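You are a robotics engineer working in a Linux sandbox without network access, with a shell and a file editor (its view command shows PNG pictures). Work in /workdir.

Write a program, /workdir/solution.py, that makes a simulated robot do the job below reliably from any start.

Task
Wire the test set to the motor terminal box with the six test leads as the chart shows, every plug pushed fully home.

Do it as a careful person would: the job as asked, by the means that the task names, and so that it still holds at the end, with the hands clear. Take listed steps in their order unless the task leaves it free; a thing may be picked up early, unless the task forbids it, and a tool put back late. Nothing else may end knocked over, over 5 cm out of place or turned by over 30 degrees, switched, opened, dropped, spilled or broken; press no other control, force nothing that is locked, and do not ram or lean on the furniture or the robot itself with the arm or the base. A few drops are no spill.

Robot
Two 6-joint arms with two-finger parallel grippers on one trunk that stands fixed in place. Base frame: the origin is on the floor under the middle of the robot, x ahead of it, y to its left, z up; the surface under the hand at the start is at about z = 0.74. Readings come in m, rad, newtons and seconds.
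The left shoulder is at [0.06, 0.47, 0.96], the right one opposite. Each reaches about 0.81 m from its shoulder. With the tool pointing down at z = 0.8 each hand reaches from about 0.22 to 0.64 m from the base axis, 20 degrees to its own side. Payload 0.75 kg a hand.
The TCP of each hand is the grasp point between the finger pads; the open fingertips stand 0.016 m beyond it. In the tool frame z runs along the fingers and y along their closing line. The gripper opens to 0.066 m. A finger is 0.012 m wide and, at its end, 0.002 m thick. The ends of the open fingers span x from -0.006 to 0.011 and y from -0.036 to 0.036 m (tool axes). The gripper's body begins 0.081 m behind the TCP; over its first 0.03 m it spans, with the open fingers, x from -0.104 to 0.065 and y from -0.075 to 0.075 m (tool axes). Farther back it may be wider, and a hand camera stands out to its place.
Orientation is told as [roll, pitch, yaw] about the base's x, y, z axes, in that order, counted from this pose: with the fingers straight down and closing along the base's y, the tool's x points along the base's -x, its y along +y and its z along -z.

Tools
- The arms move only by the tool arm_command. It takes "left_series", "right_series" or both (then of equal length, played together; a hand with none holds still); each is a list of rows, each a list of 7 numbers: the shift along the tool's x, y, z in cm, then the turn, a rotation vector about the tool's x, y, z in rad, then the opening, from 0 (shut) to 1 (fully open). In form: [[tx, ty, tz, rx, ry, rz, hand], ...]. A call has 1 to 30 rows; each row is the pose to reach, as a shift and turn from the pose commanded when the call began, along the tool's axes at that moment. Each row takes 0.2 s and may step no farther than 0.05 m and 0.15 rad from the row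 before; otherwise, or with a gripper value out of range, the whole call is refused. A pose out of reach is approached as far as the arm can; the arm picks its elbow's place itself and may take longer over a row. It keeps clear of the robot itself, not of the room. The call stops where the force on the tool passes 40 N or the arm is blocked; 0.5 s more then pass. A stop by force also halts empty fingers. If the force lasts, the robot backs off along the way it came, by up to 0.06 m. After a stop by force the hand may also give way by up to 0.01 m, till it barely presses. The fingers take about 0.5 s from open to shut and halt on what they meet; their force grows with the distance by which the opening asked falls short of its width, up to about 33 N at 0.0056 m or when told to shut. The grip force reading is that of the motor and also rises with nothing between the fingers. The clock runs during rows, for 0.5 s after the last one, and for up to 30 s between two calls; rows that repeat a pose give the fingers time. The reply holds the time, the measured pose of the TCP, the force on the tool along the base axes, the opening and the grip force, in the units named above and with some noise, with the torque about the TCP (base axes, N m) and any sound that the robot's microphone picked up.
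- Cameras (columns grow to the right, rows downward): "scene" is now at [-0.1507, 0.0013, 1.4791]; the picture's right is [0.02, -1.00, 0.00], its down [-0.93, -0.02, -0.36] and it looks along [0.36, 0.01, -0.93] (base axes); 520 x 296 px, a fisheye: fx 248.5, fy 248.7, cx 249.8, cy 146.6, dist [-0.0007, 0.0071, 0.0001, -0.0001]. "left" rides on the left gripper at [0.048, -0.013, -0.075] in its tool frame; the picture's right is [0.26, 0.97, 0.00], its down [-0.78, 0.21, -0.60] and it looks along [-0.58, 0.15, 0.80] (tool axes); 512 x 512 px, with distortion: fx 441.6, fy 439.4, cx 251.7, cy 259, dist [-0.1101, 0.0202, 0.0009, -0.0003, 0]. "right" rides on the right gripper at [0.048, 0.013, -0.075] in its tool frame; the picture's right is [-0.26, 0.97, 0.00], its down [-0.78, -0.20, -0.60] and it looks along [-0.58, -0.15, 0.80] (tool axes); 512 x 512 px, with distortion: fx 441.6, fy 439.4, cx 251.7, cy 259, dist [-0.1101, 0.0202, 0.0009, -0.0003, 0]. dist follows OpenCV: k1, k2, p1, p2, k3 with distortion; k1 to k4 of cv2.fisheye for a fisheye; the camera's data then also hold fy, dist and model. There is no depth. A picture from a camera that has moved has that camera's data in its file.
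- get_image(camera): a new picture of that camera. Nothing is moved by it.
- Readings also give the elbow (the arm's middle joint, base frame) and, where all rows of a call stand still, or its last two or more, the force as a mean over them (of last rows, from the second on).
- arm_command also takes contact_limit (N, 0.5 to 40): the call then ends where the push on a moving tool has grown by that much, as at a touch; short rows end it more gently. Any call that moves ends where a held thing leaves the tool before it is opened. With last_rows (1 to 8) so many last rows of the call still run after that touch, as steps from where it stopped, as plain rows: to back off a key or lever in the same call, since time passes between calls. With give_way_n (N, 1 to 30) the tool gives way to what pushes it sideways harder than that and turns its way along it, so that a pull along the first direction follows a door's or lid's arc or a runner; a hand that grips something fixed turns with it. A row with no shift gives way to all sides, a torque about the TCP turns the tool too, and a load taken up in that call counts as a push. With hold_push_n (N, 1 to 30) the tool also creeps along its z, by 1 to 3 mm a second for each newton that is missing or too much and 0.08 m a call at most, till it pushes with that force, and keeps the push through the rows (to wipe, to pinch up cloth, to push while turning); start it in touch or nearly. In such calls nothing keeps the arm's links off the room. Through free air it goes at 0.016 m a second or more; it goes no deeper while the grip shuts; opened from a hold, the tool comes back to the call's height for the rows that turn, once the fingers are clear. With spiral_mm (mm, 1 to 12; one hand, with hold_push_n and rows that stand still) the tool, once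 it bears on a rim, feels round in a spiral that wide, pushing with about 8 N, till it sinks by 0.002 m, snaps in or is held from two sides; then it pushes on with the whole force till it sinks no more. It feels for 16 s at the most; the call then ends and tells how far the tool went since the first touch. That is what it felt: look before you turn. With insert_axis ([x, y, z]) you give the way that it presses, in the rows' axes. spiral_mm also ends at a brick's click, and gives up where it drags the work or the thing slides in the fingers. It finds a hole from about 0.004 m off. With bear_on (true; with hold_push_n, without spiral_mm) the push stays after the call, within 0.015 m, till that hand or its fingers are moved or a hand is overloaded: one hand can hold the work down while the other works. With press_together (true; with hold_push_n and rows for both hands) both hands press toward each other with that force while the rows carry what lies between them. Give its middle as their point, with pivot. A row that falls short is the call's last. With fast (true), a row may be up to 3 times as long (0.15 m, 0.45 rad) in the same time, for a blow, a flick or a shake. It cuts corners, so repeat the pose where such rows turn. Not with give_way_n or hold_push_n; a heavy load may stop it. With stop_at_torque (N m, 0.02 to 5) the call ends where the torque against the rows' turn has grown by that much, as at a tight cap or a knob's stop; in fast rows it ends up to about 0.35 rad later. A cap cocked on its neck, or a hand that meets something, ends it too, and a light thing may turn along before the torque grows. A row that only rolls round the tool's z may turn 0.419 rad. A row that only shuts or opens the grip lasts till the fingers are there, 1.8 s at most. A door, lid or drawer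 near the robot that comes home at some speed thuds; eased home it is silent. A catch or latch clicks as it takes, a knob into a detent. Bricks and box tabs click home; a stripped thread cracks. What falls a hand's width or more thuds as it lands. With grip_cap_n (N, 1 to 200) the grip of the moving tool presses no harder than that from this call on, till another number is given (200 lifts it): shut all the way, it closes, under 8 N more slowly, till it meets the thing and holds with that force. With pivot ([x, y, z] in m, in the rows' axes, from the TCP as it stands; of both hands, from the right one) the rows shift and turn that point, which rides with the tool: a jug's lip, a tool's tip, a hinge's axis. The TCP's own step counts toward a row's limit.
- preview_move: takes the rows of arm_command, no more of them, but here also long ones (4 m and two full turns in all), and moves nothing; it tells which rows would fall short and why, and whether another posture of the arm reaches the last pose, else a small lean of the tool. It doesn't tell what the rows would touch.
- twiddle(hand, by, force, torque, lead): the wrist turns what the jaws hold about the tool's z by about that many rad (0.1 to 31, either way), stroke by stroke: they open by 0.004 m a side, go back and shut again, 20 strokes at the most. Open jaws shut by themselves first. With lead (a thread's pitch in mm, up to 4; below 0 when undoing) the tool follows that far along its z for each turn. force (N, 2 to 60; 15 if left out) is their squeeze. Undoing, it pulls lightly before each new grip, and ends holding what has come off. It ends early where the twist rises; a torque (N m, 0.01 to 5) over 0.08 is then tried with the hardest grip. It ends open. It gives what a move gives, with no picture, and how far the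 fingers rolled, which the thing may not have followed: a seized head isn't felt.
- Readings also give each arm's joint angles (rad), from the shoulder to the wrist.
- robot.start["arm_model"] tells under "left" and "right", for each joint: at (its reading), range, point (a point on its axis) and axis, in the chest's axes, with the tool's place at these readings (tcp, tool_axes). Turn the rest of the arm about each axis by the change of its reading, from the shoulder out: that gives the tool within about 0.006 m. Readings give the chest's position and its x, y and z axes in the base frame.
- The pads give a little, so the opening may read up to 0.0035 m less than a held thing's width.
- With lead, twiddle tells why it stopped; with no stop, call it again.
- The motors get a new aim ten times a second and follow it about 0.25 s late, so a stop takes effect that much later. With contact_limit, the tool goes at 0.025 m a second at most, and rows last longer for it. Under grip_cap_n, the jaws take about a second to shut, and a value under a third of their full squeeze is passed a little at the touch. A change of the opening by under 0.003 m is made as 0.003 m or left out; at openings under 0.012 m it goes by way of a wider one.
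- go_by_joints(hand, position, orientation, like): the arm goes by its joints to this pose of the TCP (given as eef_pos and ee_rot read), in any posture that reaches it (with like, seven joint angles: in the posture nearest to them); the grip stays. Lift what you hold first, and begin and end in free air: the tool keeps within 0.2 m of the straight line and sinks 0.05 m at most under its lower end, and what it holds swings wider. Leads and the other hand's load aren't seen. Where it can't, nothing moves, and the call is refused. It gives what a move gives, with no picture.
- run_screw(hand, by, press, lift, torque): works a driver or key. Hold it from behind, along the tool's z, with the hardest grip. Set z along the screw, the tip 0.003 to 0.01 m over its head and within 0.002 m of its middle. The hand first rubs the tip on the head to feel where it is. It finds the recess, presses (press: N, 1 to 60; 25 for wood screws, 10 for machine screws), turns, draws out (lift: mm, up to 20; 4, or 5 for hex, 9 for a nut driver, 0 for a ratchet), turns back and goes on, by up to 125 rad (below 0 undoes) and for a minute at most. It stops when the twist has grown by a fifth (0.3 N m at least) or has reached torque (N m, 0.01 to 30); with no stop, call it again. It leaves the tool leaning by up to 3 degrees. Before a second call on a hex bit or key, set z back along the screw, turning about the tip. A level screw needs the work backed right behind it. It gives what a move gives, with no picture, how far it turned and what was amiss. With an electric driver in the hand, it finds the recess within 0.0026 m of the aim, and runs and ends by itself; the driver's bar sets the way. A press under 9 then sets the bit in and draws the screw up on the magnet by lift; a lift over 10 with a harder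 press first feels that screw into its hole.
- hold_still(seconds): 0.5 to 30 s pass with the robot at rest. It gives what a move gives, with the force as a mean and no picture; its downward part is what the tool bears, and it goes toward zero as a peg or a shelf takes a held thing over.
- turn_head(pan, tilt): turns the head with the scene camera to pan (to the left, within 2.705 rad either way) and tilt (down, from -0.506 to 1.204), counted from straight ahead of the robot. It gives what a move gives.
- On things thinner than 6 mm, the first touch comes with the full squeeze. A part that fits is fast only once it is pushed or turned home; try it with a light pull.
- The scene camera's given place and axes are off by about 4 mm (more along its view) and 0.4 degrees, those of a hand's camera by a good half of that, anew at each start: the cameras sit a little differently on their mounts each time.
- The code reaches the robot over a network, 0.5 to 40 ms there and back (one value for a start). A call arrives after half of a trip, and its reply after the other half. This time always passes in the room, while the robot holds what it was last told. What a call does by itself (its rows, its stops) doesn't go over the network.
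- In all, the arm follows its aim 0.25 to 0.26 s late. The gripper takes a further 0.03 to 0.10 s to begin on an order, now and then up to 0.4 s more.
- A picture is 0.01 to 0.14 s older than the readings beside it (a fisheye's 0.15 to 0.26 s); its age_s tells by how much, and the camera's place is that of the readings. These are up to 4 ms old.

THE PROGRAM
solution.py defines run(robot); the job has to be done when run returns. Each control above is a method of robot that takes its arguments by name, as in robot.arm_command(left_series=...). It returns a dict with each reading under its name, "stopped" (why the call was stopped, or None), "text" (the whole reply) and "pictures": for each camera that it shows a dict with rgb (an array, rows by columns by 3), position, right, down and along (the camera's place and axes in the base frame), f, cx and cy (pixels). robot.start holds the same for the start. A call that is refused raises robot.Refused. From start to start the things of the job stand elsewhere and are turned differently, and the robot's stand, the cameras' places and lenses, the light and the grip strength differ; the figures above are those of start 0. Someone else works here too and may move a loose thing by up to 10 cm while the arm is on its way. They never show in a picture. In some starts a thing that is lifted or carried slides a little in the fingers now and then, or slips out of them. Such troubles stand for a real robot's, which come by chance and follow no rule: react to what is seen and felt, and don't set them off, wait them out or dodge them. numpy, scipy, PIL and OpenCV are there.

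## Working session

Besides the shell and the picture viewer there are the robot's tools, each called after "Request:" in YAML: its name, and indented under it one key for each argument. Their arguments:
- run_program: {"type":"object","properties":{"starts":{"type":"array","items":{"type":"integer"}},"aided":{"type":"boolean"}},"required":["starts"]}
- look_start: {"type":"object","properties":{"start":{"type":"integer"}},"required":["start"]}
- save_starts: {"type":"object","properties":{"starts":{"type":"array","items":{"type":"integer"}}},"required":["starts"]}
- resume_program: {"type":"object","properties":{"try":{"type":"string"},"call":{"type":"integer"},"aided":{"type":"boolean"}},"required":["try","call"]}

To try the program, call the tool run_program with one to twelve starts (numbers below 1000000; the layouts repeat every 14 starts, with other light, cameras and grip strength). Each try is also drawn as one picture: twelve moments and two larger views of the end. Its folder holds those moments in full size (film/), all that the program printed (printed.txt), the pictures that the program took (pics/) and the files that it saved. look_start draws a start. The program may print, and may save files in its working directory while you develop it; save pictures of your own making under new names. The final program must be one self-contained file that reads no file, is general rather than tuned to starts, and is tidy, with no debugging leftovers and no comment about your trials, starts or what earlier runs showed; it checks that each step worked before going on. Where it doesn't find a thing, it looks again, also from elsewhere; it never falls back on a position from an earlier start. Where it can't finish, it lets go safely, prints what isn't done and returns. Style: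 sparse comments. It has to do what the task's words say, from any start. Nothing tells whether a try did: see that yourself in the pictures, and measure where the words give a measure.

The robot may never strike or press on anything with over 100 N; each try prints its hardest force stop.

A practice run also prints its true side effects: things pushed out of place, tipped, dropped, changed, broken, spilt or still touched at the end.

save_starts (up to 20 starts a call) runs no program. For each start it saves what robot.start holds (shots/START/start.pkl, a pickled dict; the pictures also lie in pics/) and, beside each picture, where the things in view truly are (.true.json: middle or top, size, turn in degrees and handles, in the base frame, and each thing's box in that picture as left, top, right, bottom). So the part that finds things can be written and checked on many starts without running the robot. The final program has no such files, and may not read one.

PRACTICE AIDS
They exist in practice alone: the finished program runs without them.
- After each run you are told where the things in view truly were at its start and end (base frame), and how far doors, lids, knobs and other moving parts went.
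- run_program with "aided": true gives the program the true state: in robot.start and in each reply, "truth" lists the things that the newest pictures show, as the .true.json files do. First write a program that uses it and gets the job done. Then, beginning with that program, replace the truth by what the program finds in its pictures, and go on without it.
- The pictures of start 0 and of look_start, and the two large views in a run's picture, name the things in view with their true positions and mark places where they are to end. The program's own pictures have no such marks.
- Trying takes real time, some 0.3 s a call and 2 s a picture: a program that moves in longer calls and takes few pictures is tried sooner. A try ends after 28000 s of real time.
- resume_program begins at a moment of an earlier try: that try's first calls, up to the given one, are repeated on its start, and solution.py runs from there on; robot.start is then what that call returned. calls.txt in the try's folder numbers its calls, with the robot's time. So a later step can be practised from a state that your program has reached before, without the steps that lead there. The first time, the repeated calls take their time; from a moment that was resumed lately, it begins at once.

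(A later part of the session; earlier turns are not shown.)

```bash
cd /workdir && wc -l src/*.py dev/*.py && cat src/a_head.py src/b_fit.py src/d_arm.py
```

```text
   167 src/a_head.py
    93 src/b_fit.py
   161 src/c_panel.py
   102 src/c_read.py
   200 src/d_arm.py
   218 src/e_plug.py
    95 src/f_room.py
   599 src/g_job.py
    20 dev/aid.py
    36 dev/base.py
    21 dev/build.py
    25 dev/cam.py
    37 dev/dbg.py
    66 dev/dry.py
    24 dev/e1.py
    21 dev/e2.py
    51 dev/e3.py
    14 dev/e4.py
    37 dev/ev_find.py
    12 dev/fing.py
    22 dev/id1.py
    17 dev/id2.py
    14 dev/id3.py
    26 dev/kin.py
    25 dev/lib.py
    12 dev/mont.py
    14 dev/mt.py
    46 dev/pan0.py
    51 dev/pan1.py
    20 dev/runlib.py
     9 dev/show.py
    14 dev/t1.py
    21 dev/t10.py
    24 dev/t11.py
     6 dev/t12.py
    10 dev/t13.py
    23 dev/t14.py
    17 dev/t15.py
    31 dev/t16.py
    17 dev/t2.py
    18 dev/t3.py
    15 dev/t4.py
    13 dev/t5.py
    43 dev/t6.py
    20 dev/t7.py
     7 dev/t8.py
     7 dev/t9.py
    24 dev/x_collect.py
  2565 total
"""Wire the test set to the motor terminal box as the hook-up chart shows."""
import contextlib
import copy
import functools
import itertools

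import cv2
import numpy as np
from scipy import ndimage as ndi
from scipy.optimize import least_squares, linear_sum_assignment
from scipy.spatial.transform import Rotation

TABLE = 0.74
SIDE = {"left": 1, "right": -1}
JAW = 0.066

# Panel frame: origin mid socket row, x into the box, y to the left, z up.
SOCKET_STEP, SOCKET_HEIGHT, RING = 0.038, 0.055, 0.010
FACE_HALF, FACE_TOP, FACE_BOTTOM = 0.119, 0.064, 0.049
BOX_HALF, BOX_HEIGHT, BOX_DEPTH = 0.125, 0.125, 0.125

# Plug frame: origin mid body, x towards the pin, z up.
BODY_HALF, BODY_RADIUS, PIN_END, PIN_RADIUS, BOOT_END = 0.016, 0.0064, 0.033, 0.0017, -0.0285
HOME = PIN_END - BODY_HALF

rad = np.radians


class Setback(Exception):
    """A step did not work out; the job may try it another way."""


# ---------------------------------------------------------------- geometry

def pose(position=(0, 0, 0), rotation=None):
    T = np.eye(4)
    T[:3, 3] = position
    if rotation is not None:
        T[:3, :3] = rotation
    return T


def tidy(T):
    return pose(T[:3, 3], Rotation.from_matrix(T[:3, :3]).as_matrix())


def inv(T):
    return pose(-T[:3, :3].T @ T[:3, 3], T[:3, :3].T)


def apply(T, points):
    return np.asarray(points, float) @ T[:3, :3].T + T[:3, 3]


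def turn(vector):
    return cv2.Rodrigues(np.array(vector, float))[0]


def turn_of(R):
    return Rotation.from_matrix(R[:3, :3]).as_rotvec()


def nudge(x):
    return pose(x[:3], turn(x[3:6]))


def gap(A, B):
    """Shift and turn from pose A to pose B, in the outer axes."""
    return np.r_[B[:3, 3] - A[:3, 3], turn_of(B[:3, :3] @ A[:3, :3].T)]


def blend(A, B, share):
    d = gap(A, B) * share
    return pose(A[:3, 3] + d[:3], turn(d[3:]) @ A[:3, :3])


def shifted(T, shift):
    return pose(T[:3, 3] + shift, T[:3, :3])


def flat(x, y, z, yaw):
    return pose((x, y, z), turn((0, 0, yaw)))


def yaw_of(T):
    return np.arctan2(T[1, 0], T[0, 0])


def wrap(angle):
    return (angle + np.pi) % (2 * np.pi) - np.pi


DOWN = np.diag([-1.0, 1.0, -1.0])


def tool_axes(lean, yaw=0.0, roll=0.0):
    """Fingers down, then leaning so that they point ahead, then rolled and yawed."""
    return turn((0, 0, yaw)) @ turn((roll, 0, 0)) @ turn((0, -lean, 0)) @ DOWN


# ---------------------------------------------------------------- pictures

class View:
    """A picture with its lens and the camera's pose."""

    def __init__(self, data):
        self.rgb = np.asarray(data["rgb"])[..., :3].astype(np.float32)
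        axes = np.array([data["right"], data["down"], data["along"]], float).T
        self.told = pose(data["position"], Rotation.from_matrix(axes).as_matrix())
        self.pose = self.told
        self.K = np.array([[data["f"], 0, data["cx"]], [0, data.get("fy", data["f"]), data["cy"]], [0, 0, 1.0]])
        self.dist = np.array(data.get("dist", np.zeros(5)), float)
        self.fisheye = data.get("model") == "fisheye"
        self.free = np.ones(self.rgb.shape[:2], np.float32)

    def lens(self, X):
        depth = np.maximum(X[..., 2], 1e-3)
        x, y, k = X[..., 0] / depth, X[..., 1] / depth, self.dist
        r2 = x * x + y * y
        if self.fisheye:
            r = np.sqrt(r2) + 1e-9
            t = np.arctan(r)
            g = t * np.polyval([k[3], k[2], k[1], k[0], 1], t * t) / r
            u, v = x * g, y * g
        else:
            g = np.polyval([k[4], k[1], k[0], 1], np.minimum(r2, 2))
            u = x * g + 2 * k[2] * x * y + k[3] * np.minimum(r2 + 2 * x * x, 6)
            v = y * g + 2 * k[3] * x * y + k[2] * np.minimum(r2 + 2 * y * y, 6)
        return np.stack([u * self.K[0, 0] + self.K[0, 2], v * self.K[1, 1] + self.K[1, 2]], -1)

    def pixels(self, points):
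        return self.lens(apply(inv(self.pose), points))

    def rays(self, uv):
        n = cv2.undistortPointsIter(np.asarray(uv, float).reshape(-1, 1, 2), self.K, self.dist, None, None, (3, 20, 1e-6))
        return np.c_[n.reshape(-1, 2), np.ones(len(n))]


def sample(image, uv):
    uv = np.clip(uv, -1e4, 1e4).astype(np.float32)
    if uv.ndim == 2:
        return sample(image, uv[None])[0]
    return cv2.remap(image, uv[..., 0], uv[..., 1], cv2.INTER_LINEAR)


def blur(image, sigma):
    return cv2.GaussianBlur(image, (0, 0), sigma)


def correlate(image, template, mask=None):
    score = cv2.matchTemplate(image, template, cv2.TM_CCOEFF_NORMED, mask=mask)
    score[~np.isfinite(score) | (np.abs(score) > 1.01)] = 0
    return score


def peak_offset(before, at, after):
    return np.clip(0.5 * (before - after) / np.minimum(before - 2 * at + after, -1e-9), -1, 1)


def peak(score):
    """Column, row and height of the highest value, to a fraction of a cell."""
    r, c = np.unravel_index(score.argmax(), score.shape)
    dc = peak_offset(*score[r, c - 1:c + 2]) if 0 < c < score.shape[1] - 1 else 0
    dr = peak_offset(*score[r - 1:r + 2, c]) if 0 < r < score.shape[0] - 1 else 0
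    return c + dc, r + dr, score[r, c]


# ---------------------------------------------------------------- fitting models to pictures

def solve_pose(view, T, points, found, normals, prior, spread, about, noise=1.0):
    """Robustly move T (thing in the camera frame) till its points lie on the lines found.

    spread tells how far T may stray from the prior, along and around the axes of the frame `about`.
    """
    def residuals(M):
        stray = gap(np.eye(4), inv(about) @ M @ inv(prior) @ about)
        return ((view.lens(apply(M, points)) - found) * normals).sum(1) / noise, stray / spread

    T, prior, about = (tidy(M) for M in (T, prior, about))
    moves = [about @ nudge(step) @ inv(about) for step in np.eye(6) * 1e-5]
    for width in (8, 4, 2, 1, 1, 1):
        miss, stray = residuals(T)
        r = np.r_[miss, stray]
        J = np.array([np.concatenate(residuals(M @ T)) - r for M in moves]).T / 1e-5
        weight = np.r_[1 / (1 + (miss / width) ** 2), np.ones(6)]
        T = about @ nudge(-np.linalg.solve(J.T * weight @ J, J.T * weight @ r)) @ inv(about) @ T
    return T, np.abs(residuals(T)[0]) * noise


def outline(view, T, corners, spacing=3.0):
    """Points along the silhouette of a convex solid, with their outward normals in the picture."""
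    uv = view.lens(apply(T, corners))
    ring = cv2.convexHull(uv.astype(np.float32), returnPoints=False).ravel()
    ring = np.r_[ring, ring[0]]
    steps = np.diff(uv[ring], axis=0)
    run = np.r_[0, np.cumsum(np.linalg.norm(steps, axis=1) + 1e-9)]
    at = np.arange(spacing / 2, run[-1], spacing)
    points = np.stack([np.interp(at, run, corners[ring, k]) for k in range(3)], 1)
    side = steps[np.searchsorted(run, at) - 1]
    normals = np.c_[side[:, 1], -side[:, 0]] / np.linalg.norm(side, axis=1, keepdims=True)
    normals *= np.sign(((view.lens(apply(T, points)) - uv.mean(0)) * normals).sum(1, keepdims=True))
    return points, normals


def find_edges(free, image, uv, normals, reach, polarity=0):
    """The strongest edge within reach along each normal: its place and strength (0 where hidden).

    polarity 1 asks for an edge that gets darker outward, -1 for brighter, 0 for any change of colour.
    """
    step = max(0.5, reach / 16)
    offsets = np.arange(-reach - 2 * step, reach + 2.1 * step, step)
    line = uv[:, None] + normals[:, None] * offsets[None, :, None]
    along = normals[:, None, ::-1] * [1, -1]
    profile = sum(sample(image, line + k * along) for k in (-1, 0, 1)) / 3
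    slope = ndi.gaussian_filter1d(profile, max(1.0, 0.8 / step), axis=1, order=1) / step
    slope = np.maximum(-polarity * slope, 0) if polarity else np.sqrt((slope ** 2).mean(2))
    seen = sample(free, line) > 0.99
    rated = slope * np.exp(-0.5 * (offsets / reach) ** 2) * seen
    crest = (slope[:, 1:-1] >= slope[:, :-2]) & (slope[:, 1:-1] >= slope[:, 2:])
    k = (rated[:, 1:-1] * crest).argmax(1) + 1
    i = np.arange(len(k))
    shift = offsets[k] + step * peak_offset(slope[i, k - 1], slope[i, k], slope[i, k + 1])
    usable = crest[i, k - 1] & seen[i, k - 1] & seen[i, k + 1] & seen[:, len(offsets) // 2]
    return uv + normals * shift[:, None], slope[i, k] * usable


def finger_corners(side, opening, back=-0.045):
    """The wedge of one finger in the tool frame."""
    points = []
    for z in np.linspace(0.0165, back, 5):
        up = 0.0165 - z
        for x in (0.0069 + 0.195 * up, -0.0036 - 0.39 * up):
            points += [(x, side * (opening / 2 + out), z) for out in (0.115 * up, 0.0012 + 0.46 * up)]
    return np.array(points)


def hide_fingers(view, mount, opening, margin=3, sides=(1, -1)):
    mask = np.zeros(view.free.shape, np.uint8)
    for side in sides:
        base = [(x, side * (opening / 2 + out), z) for x, out, z in ((0.0145, 0.006, -0.03), (0.0145, 0.045, -0.03), (-0.01, 0.045, -0.03), (0.02, 0.008, -0.05), (-0.02, 0.04, -0.05))]
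        for corners in (finger_corners(side, opening), np.array(base)):
            uv = view.lens(apply(inv(mount), corners))
            cv2.fillConvexPoly(mask, cv2.convexHull(uv.round().astype(np.int32)), 1)
    view.free = 1 - cv2.dilate(mask, np.ones((2 * margin + 1,) * 2, np.uint8)).astype(np.float32)


def fit_mount(views, mount, opening):
    """Where the camera really sits on its hand, from the fingertips in these pictures."""
    view, prior = views[0], inv(mount)
    image = np.mean([np.log(v.rgb.mean(2) + 20) for v in views], 0) * 100
    T = prior
    for reach in (22, 10, 4, 2):
        parts = [outline(view, T, finger_corners(side, opening), 2.0) for side in (1, -1)]
        points, normals = (np.vstack(x) for x in zip(*parts))
        found, strength = find_edges(np.ones_like(view.free), image, view.lens(apply(T, points)), normals, reach, -1)
        keep = (points[:, 2] > -0.004) & (strength > 2)
        T, miss = solve_pose(view, T, points[keep], found[keep], normals[keep], prior, np.r_[[0.003] * 3, [2e-4] * 3], np.eye(4))
    return inv(T), np.mean(miss < 1.5) if keep.sum() > 60 else 0


# ---------------------------------------------------------------- arms

class Arm:
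    """One arm. Poses given to it are true ones: it allows for its joints' offsets, droop and friction."""

    JOINTS = [0, 1, 3, 4, 5, 6]
    FRICTION = np.array([0.0065, 0.013, 0.008, 0.002, 0.002, 0.003])
    STIFFNESS = np.array([90.0, 200.0, 240.0, 70.0, 110.0, 50.0])

    def __init__(self, robot, name):
        self.robot, self.name, self.side = robot, name, SIDE[name]
        start = robot.start
        model, chest = start["arm_model"][name], pose(start["chest position"], np.array(start["chest axes"]).T)
        self.zero = np.array(model["at"])[self.JOINTS]
        self.limits = np.array(model["range"])[self.JOINTS]
        self.points = apply(chest, model["point"])[self.JOINTS]
        self.axes = np.array(model["axis"])[self.JOINTS] @ chest[:3, :3].T
        self.axes /= np.linalg.norm(self.axes, axis=1, keepdims=True)
        self.home = chest @ pose(model["tcp"], Rotation.from_matrix(np.array(model["tool_axes"]).T).as_matrix())
        self.offset = np.zeros(6)
        self.trim = np.zeros((2, 6))
        self.read(start)
        self.told_mount = self.mount = inv(self.reading) @ View(start["pictures"][name]).told
        self.grip = min(1.0, self.opening / JAW)
        self.resync()

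    def forward(self, q):
        """Tool pose, Jacobian and joint positions."""
        T, axes, points = np.eye(4), [], []
        for axis, point, angle in zip(self.axes, self.points, q - self.zero):
            axes.append(T[:3, :3] @ axis)
            points.append(T[:3, :3] @ point + T[:3, 3])
            R = turn(axis * angle)
            T = T @ pose(point - R @ point, R)
        T, axes, points = T @ self.home, np.array(axes), np.array(points)
        return T, np.vstack([np.cross(axes, T[:3, 3] - points).T, axes.T]), points

    def inverse(self, T, q):
        q = np.array(q, float)
        for _ in range(40):
            now, J, _ = self.forward(q)
            miss = gap(now, T)
            if np.abs(miss).max() < 2e-6:
                break
            step = np.linalg.solve(J.T @ J + 1e-6 * np.eye(6), J.T @ miss)
            q += step / max(1, np.abs(step).max() / 0.3)
        return q, np.abs(miss).max() < 1e-3

    def posture(self, T, elbow=0.6):
        """Joint angles for a tool pose, if it is within easy reach and clear of the wrist's dead point."""
        wrist = apply(T @ inv(self.home), self.points[4]) - self.points[1]
        longest = np.linalg.norm(np.diff(self.points[[1, 2, 4]], axis=0), axis=1).sum()
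        if np.linalg.norm(wrist) > longest:
            return None
        swing = -self.side * np.arctan2(wrist[1], wrist[0])
        heading = self.side * np.arctan2(-T[0, 1], T[1, 1])
        for roll in (0, 2 * np.pi):
            twist = wrap(swing + heading)
            q, solved = self.inverse(T, (swing, 0.3, 1.6, 0, 1.0, twist - roll * np.sign(twist)))
            inside = (q > self.limits[:, 0] + 0.08).all() and (q < self.limits[:, 1] - 0.08).all()
            if solved and inside and q[2] > elbow and abs(q[3]) < 1.6 and q[4] > 0.22:
                return q
        return None

    def droop(self, q):
        """How far the aim must lead each joint to bear the arm's weight."""
        T, _, points = self.forward(q)
        out = np.cross(self.axes[0] * np.sign(self.axes[0, 2]), turn(self.axes[0] * (q[0] - self.zero[0])) @ self.axes[1]) * -1
        elbow, wrist, tool = ((p - points[1]) @ out for p in (points[2], points[4], T[:3, 3]))
        return np.array([0, -0.012 * elbow - 0.028 * wrist - 0.008 * tool, -0.022 * (wrist - elbow) - 0.006 * (tool - elbow), 0, 0, 0])

    def read(self, reply):
        name = self.name
        self.reading = pose(reply[name + "_eef_pos"], Rotation.from_euler("xyz", reply[name + "_ee_rot"]).as_matrix() @ DOWN)
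        joints = np.array(reply[name + "_joint angles"])[self.JOINTS]
        self.q, solved = self.inverse(self.reading, joints)
        if not solved or np.abs(self.q - joints).max() > 0.05:
            self.q = joints
        self.opening = reply[name + "_opening"]
        self.force = np.array(reply.get(name + "_mean force", reply[name + "_ft_force"]))

    def resync(self):
        self.aim = self.forward(self.q + self.droop(self.q))[0]

    @property
    def tool(self):
        return self.forward(self.q + self.offset)[0]

    def look(self):
        view = View(self.robot.get_image(camera=self.name)["pictures"][self.name])
        self.reading = view.told @ inv(self.told_mount)
        q, solved = self.inverse(self.reading, self.q)
        if solved and np.abs(q - self.q).max() < 0.05:
            self.q = q
        view.pose = self.tool @ self.mount
        hide_fingers(view, self.mount, self.opening)
        dbg_view(self, view)
        return view

    def correct(self, view, camera):
        """Take a camera pose that was measured in a picture as the true one."""
        view.pose = camera
        for _ in range(3):
            T, J, _ = self.forward(self.q + self.offset)
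            J = J * np.r_[1, 1, 1, 0.1, 0.1, 0.1][:, None]
            miss = gap(T, camera @ inv(self.mount)) * np.r_[1, 1, 1, 0.1, 0.1, 0.1]
            self.offset += np.linalg.solve(J.T @ J + 1e-6 * np.eye(6), J.T @ miss - 1e-6 * self.offset)

    def send(self, aims, grip=None):
        """Play commanded poses as rows; tells why the arm stopped, if it did."""
        self.grip = self.grip if grip is None else grip
        for first in range(0, len(aims), 30):
            batch = [inv(self.aim) @ T for T in aims[first:first + 30]]
            rows = [[*(100 * T[:3, 3]).tolist(), *turn_of(T).tolist(), float(self.grip)] for T in batch]
            try:
                self.reply = self.robot.arm_command(**{self.name + "_series": rows})
            except self.robot.Refused as refusal:
                raise Setback(f"a move was refused: {refusal}")
            self.aim = tidy(self.aim @ batch[-1])
            self.read(self.reply)
            dbg_move(self, {})
            if self.reply["stopped"]:
                self.resync()
                return self.reply["stopped"]
        return None

    def lead(self, q, way):
        """The aim's lead on each joint that just slides it the given way (-1, 0 or 1)."""
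        edges = self.droop(q) + self.trim + np.outer((-1, 1), self.FRICTION)
        return edges.mean(0) + way * (edges[1] - edges[0]) / 2

    def route(self, goals, step=0.04):
        """True joint angles along straight lines through these tool poses, or None."""
        path = [self.q + self.offset]
        for goal in goals:
            first, last = path[-1], self.posture(goal, 0.35)
            start = self.forward(first)[0]
            if last is None:
                last, solved = self.inverse(goal, first)
                if not solved or np.abs(last - first).max() > 0.8:
                    return None
            count = int(max(np.linalg.norm(goal[:3, 3] - start[:3, 3]) / step, np.abs(last - first).max() / 0.15)) + 1
            for share in np.arange(1, count + 1) / count:
                seed = first + share * (last - first)
                q, solved = self.inverse(pose(blend(start, goal, share)[:3, 3], self.forward(seed)[0][:3, :3]), seed)
                path.append(q if solved and np.abs(q - seed).max() < 0.8 else seed)
        return path

    def move(self, *goals, grip=None, step=0.04, rest=2, learn=True):
        path = self.route(goals, step)
        if path is None:
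            raise Setback(f"the {self.name} hand cannot reach {goals[-1][:3, 3].round(2)}")
        joints = np.array(path) - self.offset
        aims = [self.forward(q + self.lead(q, np.clip((q - before) / 0.002, -1, 1)))[0] for before, q in zip(joints, joints[1:])]
        if self.send(self.spaced(aims) + aims[-1:] * rest, grip):
            raise Setback(f"the {self.name} hand met something")
        if learn:
            self.learn_friction(joints[-2], joints[-1])

    def creep(self, goal, push=(0, 0, 0), learn=True):
        """A short, exact step that also bears on something with the given force."""
        q, solved = self.inverse(goal, self.q + self.offset)
        if not solved:
            raise Setback(f"the {self.name} hand cannot reach {goal[:3, 3].round(2)}")
        before, q = self.q, q - self.offset
        strain = self.forward(q)[1][:3].T @ push / self.STIFFNESS
        aim = self.forward(q + self.lead(q, np.clip((q - before) / 0.001, -1, 1)) + strain)[0]
        stopped = self.send(self.spaced([blend(self.aim, aim, 0.5), aim]) + [aim] * 2)
        dbg("creep", (q - before) * 1e3, (q - self.q) * 1e3)
        if learn and not stopped:
            self.learn_friction(before, q, 0.6)
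        return stopped

    def spaced(self, aims):
        rows = [self.aim]
        for T in aims:
            d, first = gap(rows[-1], T), rows[-1]
            count = int(max(np.linalg.norm(d[:3]) / 0.048, np.linalg.norm(d[3:]) / 0.14)) + 1
            rows += [blend(first, T, (k + 1) / count) for k in range(count)]
        return rows[1:]

    def learn_friction(self, before, wanted, gain=0.5):
        slid = wanted - before
        for j in np.flatnonzero(np.abs(slid) > 0.001):
            change = gain * np.clip(wanted[j] - self.q[j], -0.01, 0.01)
            self.trim[:, j] += 0.3 * change
            self.trim[int(slid[j] > 0), j] += 0.7 * change
        self.trim = self.trim.clip(-0.04, 0.04)

    def set_grip(self, width, rest=2):
        self.send([self.aim] * rest, min(1.0, width / JAW))

    def aimed_at(self, target, distance, lean, yaw, through=(0, 0, 0.016)):
        """The tool pose that shows the target at this distance, in line with a point of the tool."""
        eye = self.mount[:3, 3]
        ray = (through - eye) / np.linalg.norm(through - eye)
        R = tool_axes(lean, yaw)
        return pose(target - R @ (eye + distance * ray), R)
```

```bash
cd /workdir && cat src/f_room.py && sed -n 1,330p src/g_job.py
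```

```text
# ---------------------------------------------------------------- clearances and grips

def block(*spans):
    return np.array(list(itertools.product(*(np.linspace(a, b, int(abs(b - a) / 0.018) + 2) for a, b in spans))))


PALM = np.array([[(-0.018, 0.018), (-0.07, 0.07), (-0.09, -0.066)],
                 [(-0.104, -0.05), (-0.025, 0.025), (-0.125, -0.083)],
                 [(0.036, 0.065), (-0.03, 0.03), (-0.095, -0.062)],
                 [(-0.03, 0.03), (-0.04, 0.04), (-0.22, -0.1)]])
HAND = np.vstack([block(*spans) for spans in PALM])
SPINE = np.c_[np.linspace(BOOT_END, BODY_HALF, 6), np.zeros((6, 2))]
CABLE = 0.39
PAD = np.array([0.0017, 0, 0.012])
NARROW = 0.024


@functools.lru_cache(64)
def finger_points(opening):
    return np.vstack([finger_corners(side, opening, -0.03) for side in (1, -1)]
                     + [block((-0.024, 0.03), (side * opening / 2, side * (opening / 2 + 0.024)), (-0.04, -0.064)) for side in (1, -1)])


def box_distance(boxes, points):
    least = np.inf
    for box in boxes:
        inside = apply(inv(box), points) - (BOX_DEPTH / 2, 0, BOX_HEIGHT / 2 - SOCKET_HEIGHT)
        beyond = np.abs(inside) - (BOX_DEPTH / 2, BOX_HALF, BOX_HEIGHT / 2)
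        distance = np.linalg.norm(beyond.clip(0), axis=1) + beyond.max(1).clip(max=0)
        least = min(least, distance.min(), BOX_DEPTH / 2 + 0.05 - inside[:, 0].max())
    return least


def hand_distance(tool, opening, points):
    local = apply(inv(tool), points)
    x, y, up = local[:, 0], np.abs(local[:, 1]), 0.0165 - local[:, 2]
    fingers = np.max([x - 0.0069 - 0.195 * up, 0.93 * (-x - 0.0036 - 0.39 * up), 0.91 * (y - opening / 2 - 0.0012 - 0.46 * up), -up, up - 0.085], 0)
    return min(fingers.min(), (np.abs(local[:, None] - PALM.mean(2)) - np.ptp(PALM, axis=2) / 2).max(2).min())


def grip_on_bench(lean, along=0.0, backwards=False, roll=0.0):
    """The tool in the frame of a lying plug, with the lower fingertip on the bench."""
    R = tool_axes(lean, np.pi * backwards, roll)
    tips = np.vstack([finger_corners(side, NARROW)[:4] for side in (1, -1)])
    height = -(tips @ R.T)[:, 2].min() - BODY_RADIUS
    pad = R @ PAD
    return pose((along - pad[0], -pad[1] + (height + pad[2]) * R[1, 2] / R[2, 2], height), R)


def level(T):
    return flat(*T[:3, 3], yaw_of(T))


def upright(grip):
    """A tool pose in a plug's frame, rolled about the pin till the fingers close level."""
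    return tidy(nudge([0, 0, 0, -np.arctan2(grip[2, 1], grip[1, 1]), 0, 0]) @ grip)


def backed(tool, distance):
    return tool @ pose((0, 0, -distance))


def raised(tool, height):
    """Drawn back along the fingers till it is this high."""
    return backed(tool, max(0, height - tool[2, 3]) / max(0.6, -tool[2, 2]))


def cable_needed(plug, other):
    ends = [apply(T, [(BOOT_END, 0, 0), (BOOT_END - 0.025, 0, 0)]) for T in (plug, other)]
    return 0.05 + np.linalg.norm(ends[0][1] - ends[1][1])


def slung(first, second):
    """Points along a lead that is plugged in at these two places."""
    ends = [apply(T, SPINE[0]) for T in (first, second)]
    half, angle = (ends[1] - ends[0]) / 2, np.linspace(0, np.pi, 40)[:, None]
    depth = np.sqrt(max(2 * (CABLE / np.pi) ** 2 - half @ half, 0))
    return np.vstack([apply(first, SPINE), apply(second, SPINE), ends[0] + half * (1 - np.cos(angle)) - first[:3, 0] * depth * np.sin(angle)])


def cover(plug, lead):
    """Above 0 where a plugged-in lead would be in the way of taking this plug."""
    room = np.where(np.arange(len(lead)) < 2 * len(SPINE), 0.042, 0.022)
    return max(0, (1 - np.linalg.norm(lead[:, :2] - plug[:2, 3], axis=1) / room).max())


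def clutter_map(view, boxes, centre, size):
    """A function that tells how much lies on the bench around given places (1 where unseen)."""
    image, valid, grid = bench_map(view, boxes, centre, size)
    levels = (image * 60 + 128).clip(0, 255).astype(np.uint8)
    odd = np.abs(levels.astype(np.float32) - cv2.medianBlur(levels, 31)).max(2) / 60
    clutter = blur(np.where(valid, ((odd - 0.1) / 0.15).clip(0, 1), 0.3).astype(np.float32), 2)
    return lambda points: sample(clutter - 0.3, (points[:, 1::-1] - grid[0, 0, 1::-1]) / 0.001) + 0.3


# ---------------------------------------------------------------- the job

CARRY, ALOFT = TABLE + 0.11, TABLE + 0.135
SHORT = 0.0007


class Job:
    """A socket is (panel, place), both counted from the left."""

    def __init__(self, robot):
        self.robot = robot
        self.arms = [Arm(robot, name) for name in SIDE]
        self.panels = []
        self.board = None
        self.chart = {}
        self.loose = {colour: [] for colour in COLOURS}
        self.misses = dict.fromkeys(COLOURS, 0)
        self.moves = dict.fromkeys(COLOURS, 0)
        self.wired = {}
        self.busy = None
        self.held = None
        self.colour = None

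    # ------------------------------------------------------------ getting about

    @property
    def boxes(self):
        return [panel.pose for panel in self.panels]

    def seat(self, socket, depth=HOME):
        """The pose of a plug whose pin is this deep in a socket."""
        return self.panels[socket[0]].pose @ pose(SOCKETS[socket[1]] + (depth - PIN_END, 0, 0))

    def clearance(self, tool, opening, load=(), but=None):
        """How far the hand keeps from the boxes, the plugs in them and what stands behind, and its body from the bench."""
        body = apply(tool, HAND)
        room = [box_distance(self.boxes, np.vstack([body, apply(tool, np.vstack([finger_points(opening), *load]))])), body[:, 2].min() - TABLE - 0.01]
        plugs = [apply(self.seat(socket), SPINE) for socket in self.wired if socket != but]
        return min(room + [hand_distance(tool, opening, np.vstack(plugs)) - BODY_RADIUS] if plugs else room)

    def usable(self, arm, tool, opening=NARROW, margin=0.004, elbow=0.65, but=None):
        return self.clearance(tool, opening, but=but) > margin and arm.posture(tool, elbow) is not None

    def travel(self, arm, goal, opening=None):
        """Go up along the fingers, across over the cables and down to a pose."""
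        if self.busy not in (None, arm):
            self.park(self.busy)
        self.busy, start = arm, arm.tool
        floor, load, step = (ALOFT, (), 0.04) if self.held is None else (CARRY, [apply(self.held, PIN[-16::4])], 0.025)
        if opening and opening > arm.opening + 0.01 and start[2, 3] < floor - 0.015:
            arm.move(raised(start, floor), step=0.025, rest=0, learn=False)
            start = arm.tool
        width = opening or arm.opening
        least = min(0.01, *(self.clearance(T, width, load) - 0.002 for T in (start, goal)))
        for more, back in ((0, 0), (0, 0.03), (0.03, 0.05), (0.06, 0), (0.06, 0.08), (0.12, 0.03)):
            over = [shifted(raised(T, floor), (-back, 0, np.clip(floor + more - T[2, 3], 0, more))) for T in (start, goal)]
            stops = [raised(start, floor), *over, raised(goal, floor), goal]
            stops = [T for T, last in zip(stops, [start] + stops) if not np.allclose(T, last)] or [goal]
            path = arm.route(stops, 0.02)
            if path and min(self.clearance(arm.forward(q)[0], width, load) for q in path) >= least:
                return arm.move(*stops, grip=opening and min(1.0, opening / JAW), step=step)
        raise Setback(f"no clear way to {goal[:3, 3].round(2)}")

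    def park(self, arm):
        goal = pose((0.25, 0.40 * arm.side, 1.05), tool_axes(rad(20)))
        if arm.tool[2, 3] < ALOFT + 0.05:
            self.busy = arm
            self.travel(arm, shifted(goal, (0.03, -0.08 * arm.side, -0.07)), JAW)
        arm.move(goal, grip=1)
        if self.busy is arm:
            self.busy = None

    def look(self, arm, first=None, doubt=0.02):
        """A hand picture; where a panel shows, it also tells where the hand truly is."""
        view = arm.look()
        ahead = apply(view.pose, (0, 0, 0.15))
        view.anchor = None
        for panel in sorted(self.panels, key=lambda p: (p is not first, np.linalg.norm(p.pose[:3, 3] - ahead))):
            T = panel.track(view, doubt) if panel.print is not None else None
            if T is not None:
                arm.correct(view, panel.pose @ inv(T))
                view.anchor = panel
                break
        return view

    # ------------------------------------------------------------ the boxes and the chart

    def find_boxes(self):
        for arm in self.arms:
            self.park(arm)
        for pan, tilt in ((0, 0.75), (0.15, 0.6), (-0.15, 0.9)):
            self.robot.turn_head(pan=pan, tilt=tilt)
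            scene = View(self.robot.get_image(camera="scene")["pictures"]["scene"])
            boxes, self.board = spot_boxes(scene), spot_chart(scene)
            if boxes and self.board is not None:
                self.panels = [Panel(T) for T in boxes]
                return
        raise Setback("the two boxes and the chart were not found")

    def learn_panels(self):
        sightings = []
        for arm, panel in zip(self.arms, self.panels):
            views, yaw = [], yaw_of(panel.pose)
            for distance, lean, aside in ((0.40, 20, 0), (0.45, 15, 0), (0.45, 15, 0.025), (0.45, 15, -0.025), (0.5, 5, 0)):
                target = apply(panel.pose, (0, aside, 0.005))
                arm.move(arm.aimed_at(target, distance, rad(lean), yaw - rad(10) * arm.side, (-0.015, 0, 0.016)))
                views.append(arm.look())
                if panel.learn(views[-1]):
                    break
            else:
                raise Setback("a socket panel could not be made out")
            for distance, lean, aside, swing in ((0.27, 20, -0.09, -15), (0.22, 25, 0.06, -20)):
                target = apply(panel.pose, (0, aside * arm.side, 0))
                arm.move(arm.aimed_at(target, distance, rad(lean), yaw + rad(swing) * arm.side))
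                views.append(arm.look())
            mount, quality = fit_mount(views, arm.mount, arm.opening)
            dbg("mount", arm.name, quality, gap(arm.mount, mount) * 1e3)
            if quality > 0.6:
                for view in views:
                    view.pose = view.pose @ inv(arm.mount) @ mount
                    hide_fingers(view, mount, arm.opening)
                arm.mount = mount
            sightings += views[-3:]
            self.park(arm)
        self.place_panels(sightings)

    def place_panels(self, views):
        """Put the panels where the hand cameras' places and their pictures agree best."""
        rough = np.array([[*p.pose[:2, 3], yaw_of(p.pose)] for p in self.panels])
        seen = [(view, [(k, T) for k, T in enumerate(p.track(view) for p in self.panels) if T is not None]) for view in views]
        placed = lambda x: [flat(px, py, TABLE + SOCKET_HEIGHT, yaw) for px, py, yaw in x.reshape(2, 3)]

        def residuals(x):
            poses, parts = placed(x), [((x.reshape(2, 3) - rough) / (0.015, 0.01, 0.03)).ravel()]
            for view, found in seen:
                cameras = [poses[k] @ inv(T) for k, T in found]
                parts += [gap(view.pose, camera)[[0, 1, 5]] / (0.005, 0.005, 0.08) for camera in cameras]
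                if len(cameras) == 2:
                    parts.append(gap(*cameras)[[0, 1, 5]] / (0.003, 0.003, 0.012))
            return np.concatenate(parts)

        x = least_squares(residuals, rough.ravel(), loss="soft_l1", x_scale=0.01).x
        dbg("panels", rough.ravel(), x, [[k for k, _ in found] for _, found in seen], residuals(x))
        for panel, T in zip(self.panels, placed(x)):
            panel.pose = T

    def read_chart(self):
        """Match the chart's labels with those over the sockets."""
        shapes, seen = [label_shapes(panel) for panel in self.panels], {}
        arm = self.arms[int(self.board[1, 3] < 0)]
        for distance, aside, lean in ((0.62, -0.02, 42), (0.55, -0.1, 42), (0.55, 0.09, 42), (0.5, -0.13, 30), (0.5, 0.12, 30)):
            target = apply(self.board, (0, aside, 0))
            self.travel(arm, arm.aimed_at(target, distance, rad(lean), yaw_of(self.board) - rad(15) * arm.side, (-0.022, 0, 0.016)))
            rows = read_rows(self.look(arm), self.board, shapes)
            if rows:
                colours = tuple(rows[0])
                seen[colours] = np.maximum(seen.get(colours, 0), rows[1])
                self.chart = match_sockets(colours, seen[colours])
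                dbg("== chart", self.chart)
                if self.chart:
                    return
        raise Setback("the chart could not be read")

    # ------------------------------------------------------------ finding plugs

    def inspect(self, spot, distance, swing=0.0, panel=None):
        """Look down on a place of the bench."""
        target = np.array([*spot[:2], LYING])
        near = self.arms[int(target[1] < (0 if self.busy is None else -0.05 * self.busy.side))]
        for arm, lean, more in itertools.product([near] + self.arms, (0, 10, -10, 20, 30), (0, 0.03, 0.06, 0.1)):
            tool = arm.aimed_at(target, distance + more, rad(lean), swing - rad(15) * arm.side, (0.004, 0, 0.016))
            if tool[2, 3] > ALOFT - 0.01 and self.usable(arm, tool, JAW, 0.015, 0.55):
                self.travel(arm, tool, JAW)
                return self.look(arm, panel)
        raise Setback(f"no view of {target.round(2)}")

    def open_sockets(self, colour):
        return [socket for socket in self.chart[colour] if socket not in self.wired]

    def plugs(self, colour):
        """The loose plugs of a lead as last seen, the left one first."""
        return sorted((T for _, T in self.loose[colour]), key=lambda T: -T[1, 3])

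    def note_plugs(self, view, spot, size, colour):
        """Tells whether all loose plugs of this lead are known now."""
        seated = [view.pixels(self.seat(socket)[:3, 3]) for socket in self.chart[colour] if socket in self.wired]
        fresh = [plug for plug in find_plugs(view, self.boxes, spot, size, colour)
                 if all(np.linalg.norm(view.pixels(plug[1][:3, 3]) - uv) > 20 for uv in seated)]
        same = lambda one, other: np.linalg.norm(one[1][:2, 3] - other[1][:2, 3]) < 0.03
        older = [old for old in self.loose[colour] if not any(same(old, new) and new[0] > old[0] for new in fresh)]
        fresh = [new for new in fresh if not any(same(old, new) for old in older)]
        wanted = len(self.open_sockets(colour))
        self.loose[colour] = sorted(fresh + older, key=lambda plug: -plug[0])[:wanted]
        dbg("plugs", colour, [((T[:2, 3] * 1e3).round().tolist(), round(np.degrees(yaw_of(T))), round(q, 2)) for q, T in self.loose[colour]])
        return len(self.loose[colour]) == wanted

    def sweep(self):
        for y in np.arange(0.525, -0.6, -0.15):
            with contextlib.suppress(Setback):
                view = self.inspect((0.44, y), 0.33)
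                for colour in COLOURS:
                    self.note_plugs(view, (0.44, y), 0.4, colour)

    def locate(self, colour):
        """Fresh poses of the loose plugs of this lead, sought where they were and then ever farther off."""
        guesses, self.loose[colour] = [T[:2, 3] for T in self.plugs(colour)], []
        spots = [np.mean([other for other in guesses if np.linalg.norm(other - guess) < 0.1], 0) for guess in guesses]
        spots = [spot for k, spot in enumerate(spots) if k == 0 or not np.allclose(spot, spots[0])]
        grid = [np.array([x, y]) for k, x in enumerate((0.32, 0.42, 0.52)) for y in np.arange(-0.55 + 0.07 * (k % 2), 0.6, 0.14)]
        ends = spots + [self.seat(socket)[:2, 3] for socket in self.chart[colour] if socket in self.wired]
        grid.sort(key=lambda spot: min([np.linalg.norm(spot - end) for end in ends], default=0))
        looks = [(spot, distance, swing) for distance, swing in ((0.24, 0), (0.31, 0.45), (0.27, -0.45)) for spot in spots]
        for k, (spot, distance, swing) in enumerate(looks + [(spot, 0.3, 0) for spot in grid]):
            if self.loose[colour] and k >= len(looks) + 8:
                break
            if k < len(looks) and any(np.linalg.norm(T[:2, 3] - spot) < 0.02 for T in self.plugs(colour)):
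                continue
            with contextlib.suppress(Setback):
                if self.note_plugs(self.inspect(spot, distance, swing * np.sign(spot[1])), spot, 0.36, colour):
                    break
        if not self.loose[colour]:
            raise Setback(f"a {colour} plug was not found")
        return self.plugs(colour)

    # ------------------------------------------------------------ choosing what to do

    def socket_roll(self, arm, socket, grip, strict=True):
        """The least roll about the pin with which this arm serves a socket, or None."""
        choices = [(0, 0.9), (8, 0.9), (16, 0.9), (16, 0.7), (22, 0.7)] + ([] if strict else [(22, 0.5), (30, 0.5), (-10, 0.5)])
        for roll, elbow in choices:
            rolled = nudge([0, 0, 0, -rad(roll) * arm.side, 0, 0]) @ grip
            if all(self.usable(arm, self.seat(socket, depth) @ rolled, 0.013, 0.001, elbow, socket) for depth in (0.018, -0.035)):
                return -rad(roll) * arm.side
        return None

    def can_take(self, arm, plug, grip, spare=0.0):
        tool = level(plug) @ grip
        return self.usable(arm, tool, elbow=0.62 + spare) and self.usable(arm, backed(tool, 0.04), elbow=0.5)

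    def grips(self, colour, leans):
        """Leans and places along the body to take a plug by; after a miss, others come first."""
        misses = self.misses[colour]
        places = np.roll([0, -0.007, 0.003], -(misses // 2))
        return [(rad(lean), along) for along in places for lean in np.roll(leans, -2 * misses)]

    def servers(self, colour, socket):
        """Arms and grips that serve a socket; first those that still do if the plug tilts a little."""
        ways = []
        for lean, along in self.grips(colour, (30, 24, 18, 35, 13)):
            for arm in sorted(self.arms, key=lambda arm: -arm.side * self.seat(socket)[1, 3]):
                if self.socket_roll(arm, socket, grip_on_bench(lean, along)) is not None:
                    tight = any(self.socket_roll(arm, socket, grip_on_bench(lean + tilt, along), False) is None for tilt in (0.08, -0.08))
                    ways.append((tight, arm, grip_on_bench(lean, along)))
        return [way[1:] for way in sorted(ways, key=lambda way: way[0])]

    def takers(self, colour, plug):
        """A few arms and grips that lift this plug at all."""
        grips = (grip_on_bench(lean, along, backwards, rad(roll)) for roll in (0, 15, -15, 28, -28) for backwards in (False, True)
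                 for lean, along in self.grips(colour, (22, 30, 10, 36, 0)))
        ways = ((arm, grip) for grip in grips for arm in sorted(self.arms, key=lambda arm: -arm.side * plug[1, 3]) if self.can_take(arm, plug, grip))
        return list(itertools.islice(ways, 8))

    def lead_paths(self, coming=None):
        return [slung(*map(self.seat, self.chart[colour])) for colour in COLOURS if colour == coming or not self.open_sockets(colour)]

    def other_end(self, colour, plug):
        ends = [self.seat(socket) for socket in self.chart[colour] if socket in self.wired] or self.plugs(colour)
        return next((T for T in ends if T is not plug), None)

    def lay_elsewhere(self, colour, plug, goal, servers=(), coming=None):
        """Lay a plug on a free place near the goal, best one from which a server can take it."""
        takers, other, paths = self.takers(colour, plug), self.other_end(colour, plug), self.lead_paths(coming)
        if not takers:
            raise Setback(f"the {colour} plug is out of reach")
        clutter = clutter_map(self.inspect(goal, 0.3), self.boxes, goal, 0.4)
        footprint, places = block((-0.035, 0.035), (-0.02, 0.02), (0, 0)), []
        for x, y, yaw in itertools.product(np.arange(0.31, 0.46, 0.02), goal[1] + np.arange(-0.12, 0.121, 0.015), rad([0, -20, 20, -50, 50, -90, 90])):
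            T = flat(x, y, LYING, yaw)
            cost = 3 * clutter(apply(T, footprint)).mean() + 3 * abs(x - goal[0]) + 4 * abs(y - goal[1]) + 0.3 * yaw ** 2
            cost += sum(cover(T, path) for path in paths) + (np.linalg.norm(T[:2, 3] - plug[:2, 3]) < 0.025)
            if other is not None:
                cost += 12 * max(0, cable_needed(T, other) - CABLE + 0.02)
                cost += 10 * max(0, 0.04 - (y - other[1, 3]) * np.sign(plug[1, 3] - other[1, 3])) * (len(self.loose[colour]) > 1)
            places.append((cost, T))
        best = (np.inf, None)
        for cost, T in sorted(places, key=lambda place: place[0]):
            if cost > best[0]:
                break
            way = next((way for way in takers if self.can_take(way[0], T, way[1])), None)
            if way:
                rests = [T, T @ flat(0.012, 0.012, 0, 0.35), T @ flat(0.012, -0.012, 0, -0.35)] if servers else []
                cost += sum(0.25 for rest in rests if not any(self.can_take(arm, rest, grip) for arm, grip in servers[:4]))
                best = min(best, (cost, (*way, T)), key=lambda choice: choice[0])
        if best[1] is None:
            raise Setback(f"no place to lay the {colour} plug")
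        arm, grip, place = best[1]
        dbg("== lay", colour, arm.name, plug[:2, 3], round(np.degrees(yaw_of(plug))), "to", place[:2, 3], round(np.degrees(yaw_of(place))), best[0])
        self.moves[colour] += 1
        self.pick(arm, colour, plug, grip)
        self.put_down(arm, place, grip)

    def covered(self, colour):
        """The loose plugs of other leads that this lead would lie over."""
        path = slung(*map(self.seat, self.chart[colour]))
        return [(other, T) for other in COLOURS if other != colour for T in self.plugs(other) if cover(T, path) > 0]

    def make_way(self, colour):
        """Move aside what this lead would cover."""
        for other in [other for other, _ in self.covered(colour)]:
            try:
                self.locate(other)
                for plug in [T for name, T in self.covered(colour) if name == other][:1]:
                    self.lay_elsewhere(other, plug, (plug[0, 3] - 0.05, plug[1, 3]), coming=colour)
            except Setback as setback:
                self.recover(other, setback)

    def advance(self, colour):
        """Bring one plug of this lead a step further. Its left end stays the left one, so that the cable gets no coil."""
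        plugs, sockets = self.locate(colour), self.open_sockets(colour)
        across = [self.seat(socket)[1, 3] for socket in sockets]
        if len(plugs) == 2:
            faults = [max(0, side * (other[1, 3] - y) + 0.025) + max(0, cable_needed(self.seat(socket), other) - CABLE)
                      + 0.03 * (cover(other, slung(*map(self.seat, sockets))[len(SPINE) * k:][:len(SPINE)]) > 0)
                      for k, (side, other, socket, y) in enumerate(zip((1, -1), plugs[::-1], sockets, across))]
            ready = [k for k in np.argsort(faults) if faults[k] < 0.015 + 0.02 * self.moves[colour] ** 2]
            pairs = [(plugs[k], sockets[k]) for k in ready]
            leader = int(plugs[0][1, 3] + plugs[1][1, 3] > sum(across))
        else:
            pairs = [(plugs[0], min(sockets, key=lambda socket: abs(self.seat(socket)[1, 3] - plugs[0][1, 3])))]
        for plug, socket in pairs:
```

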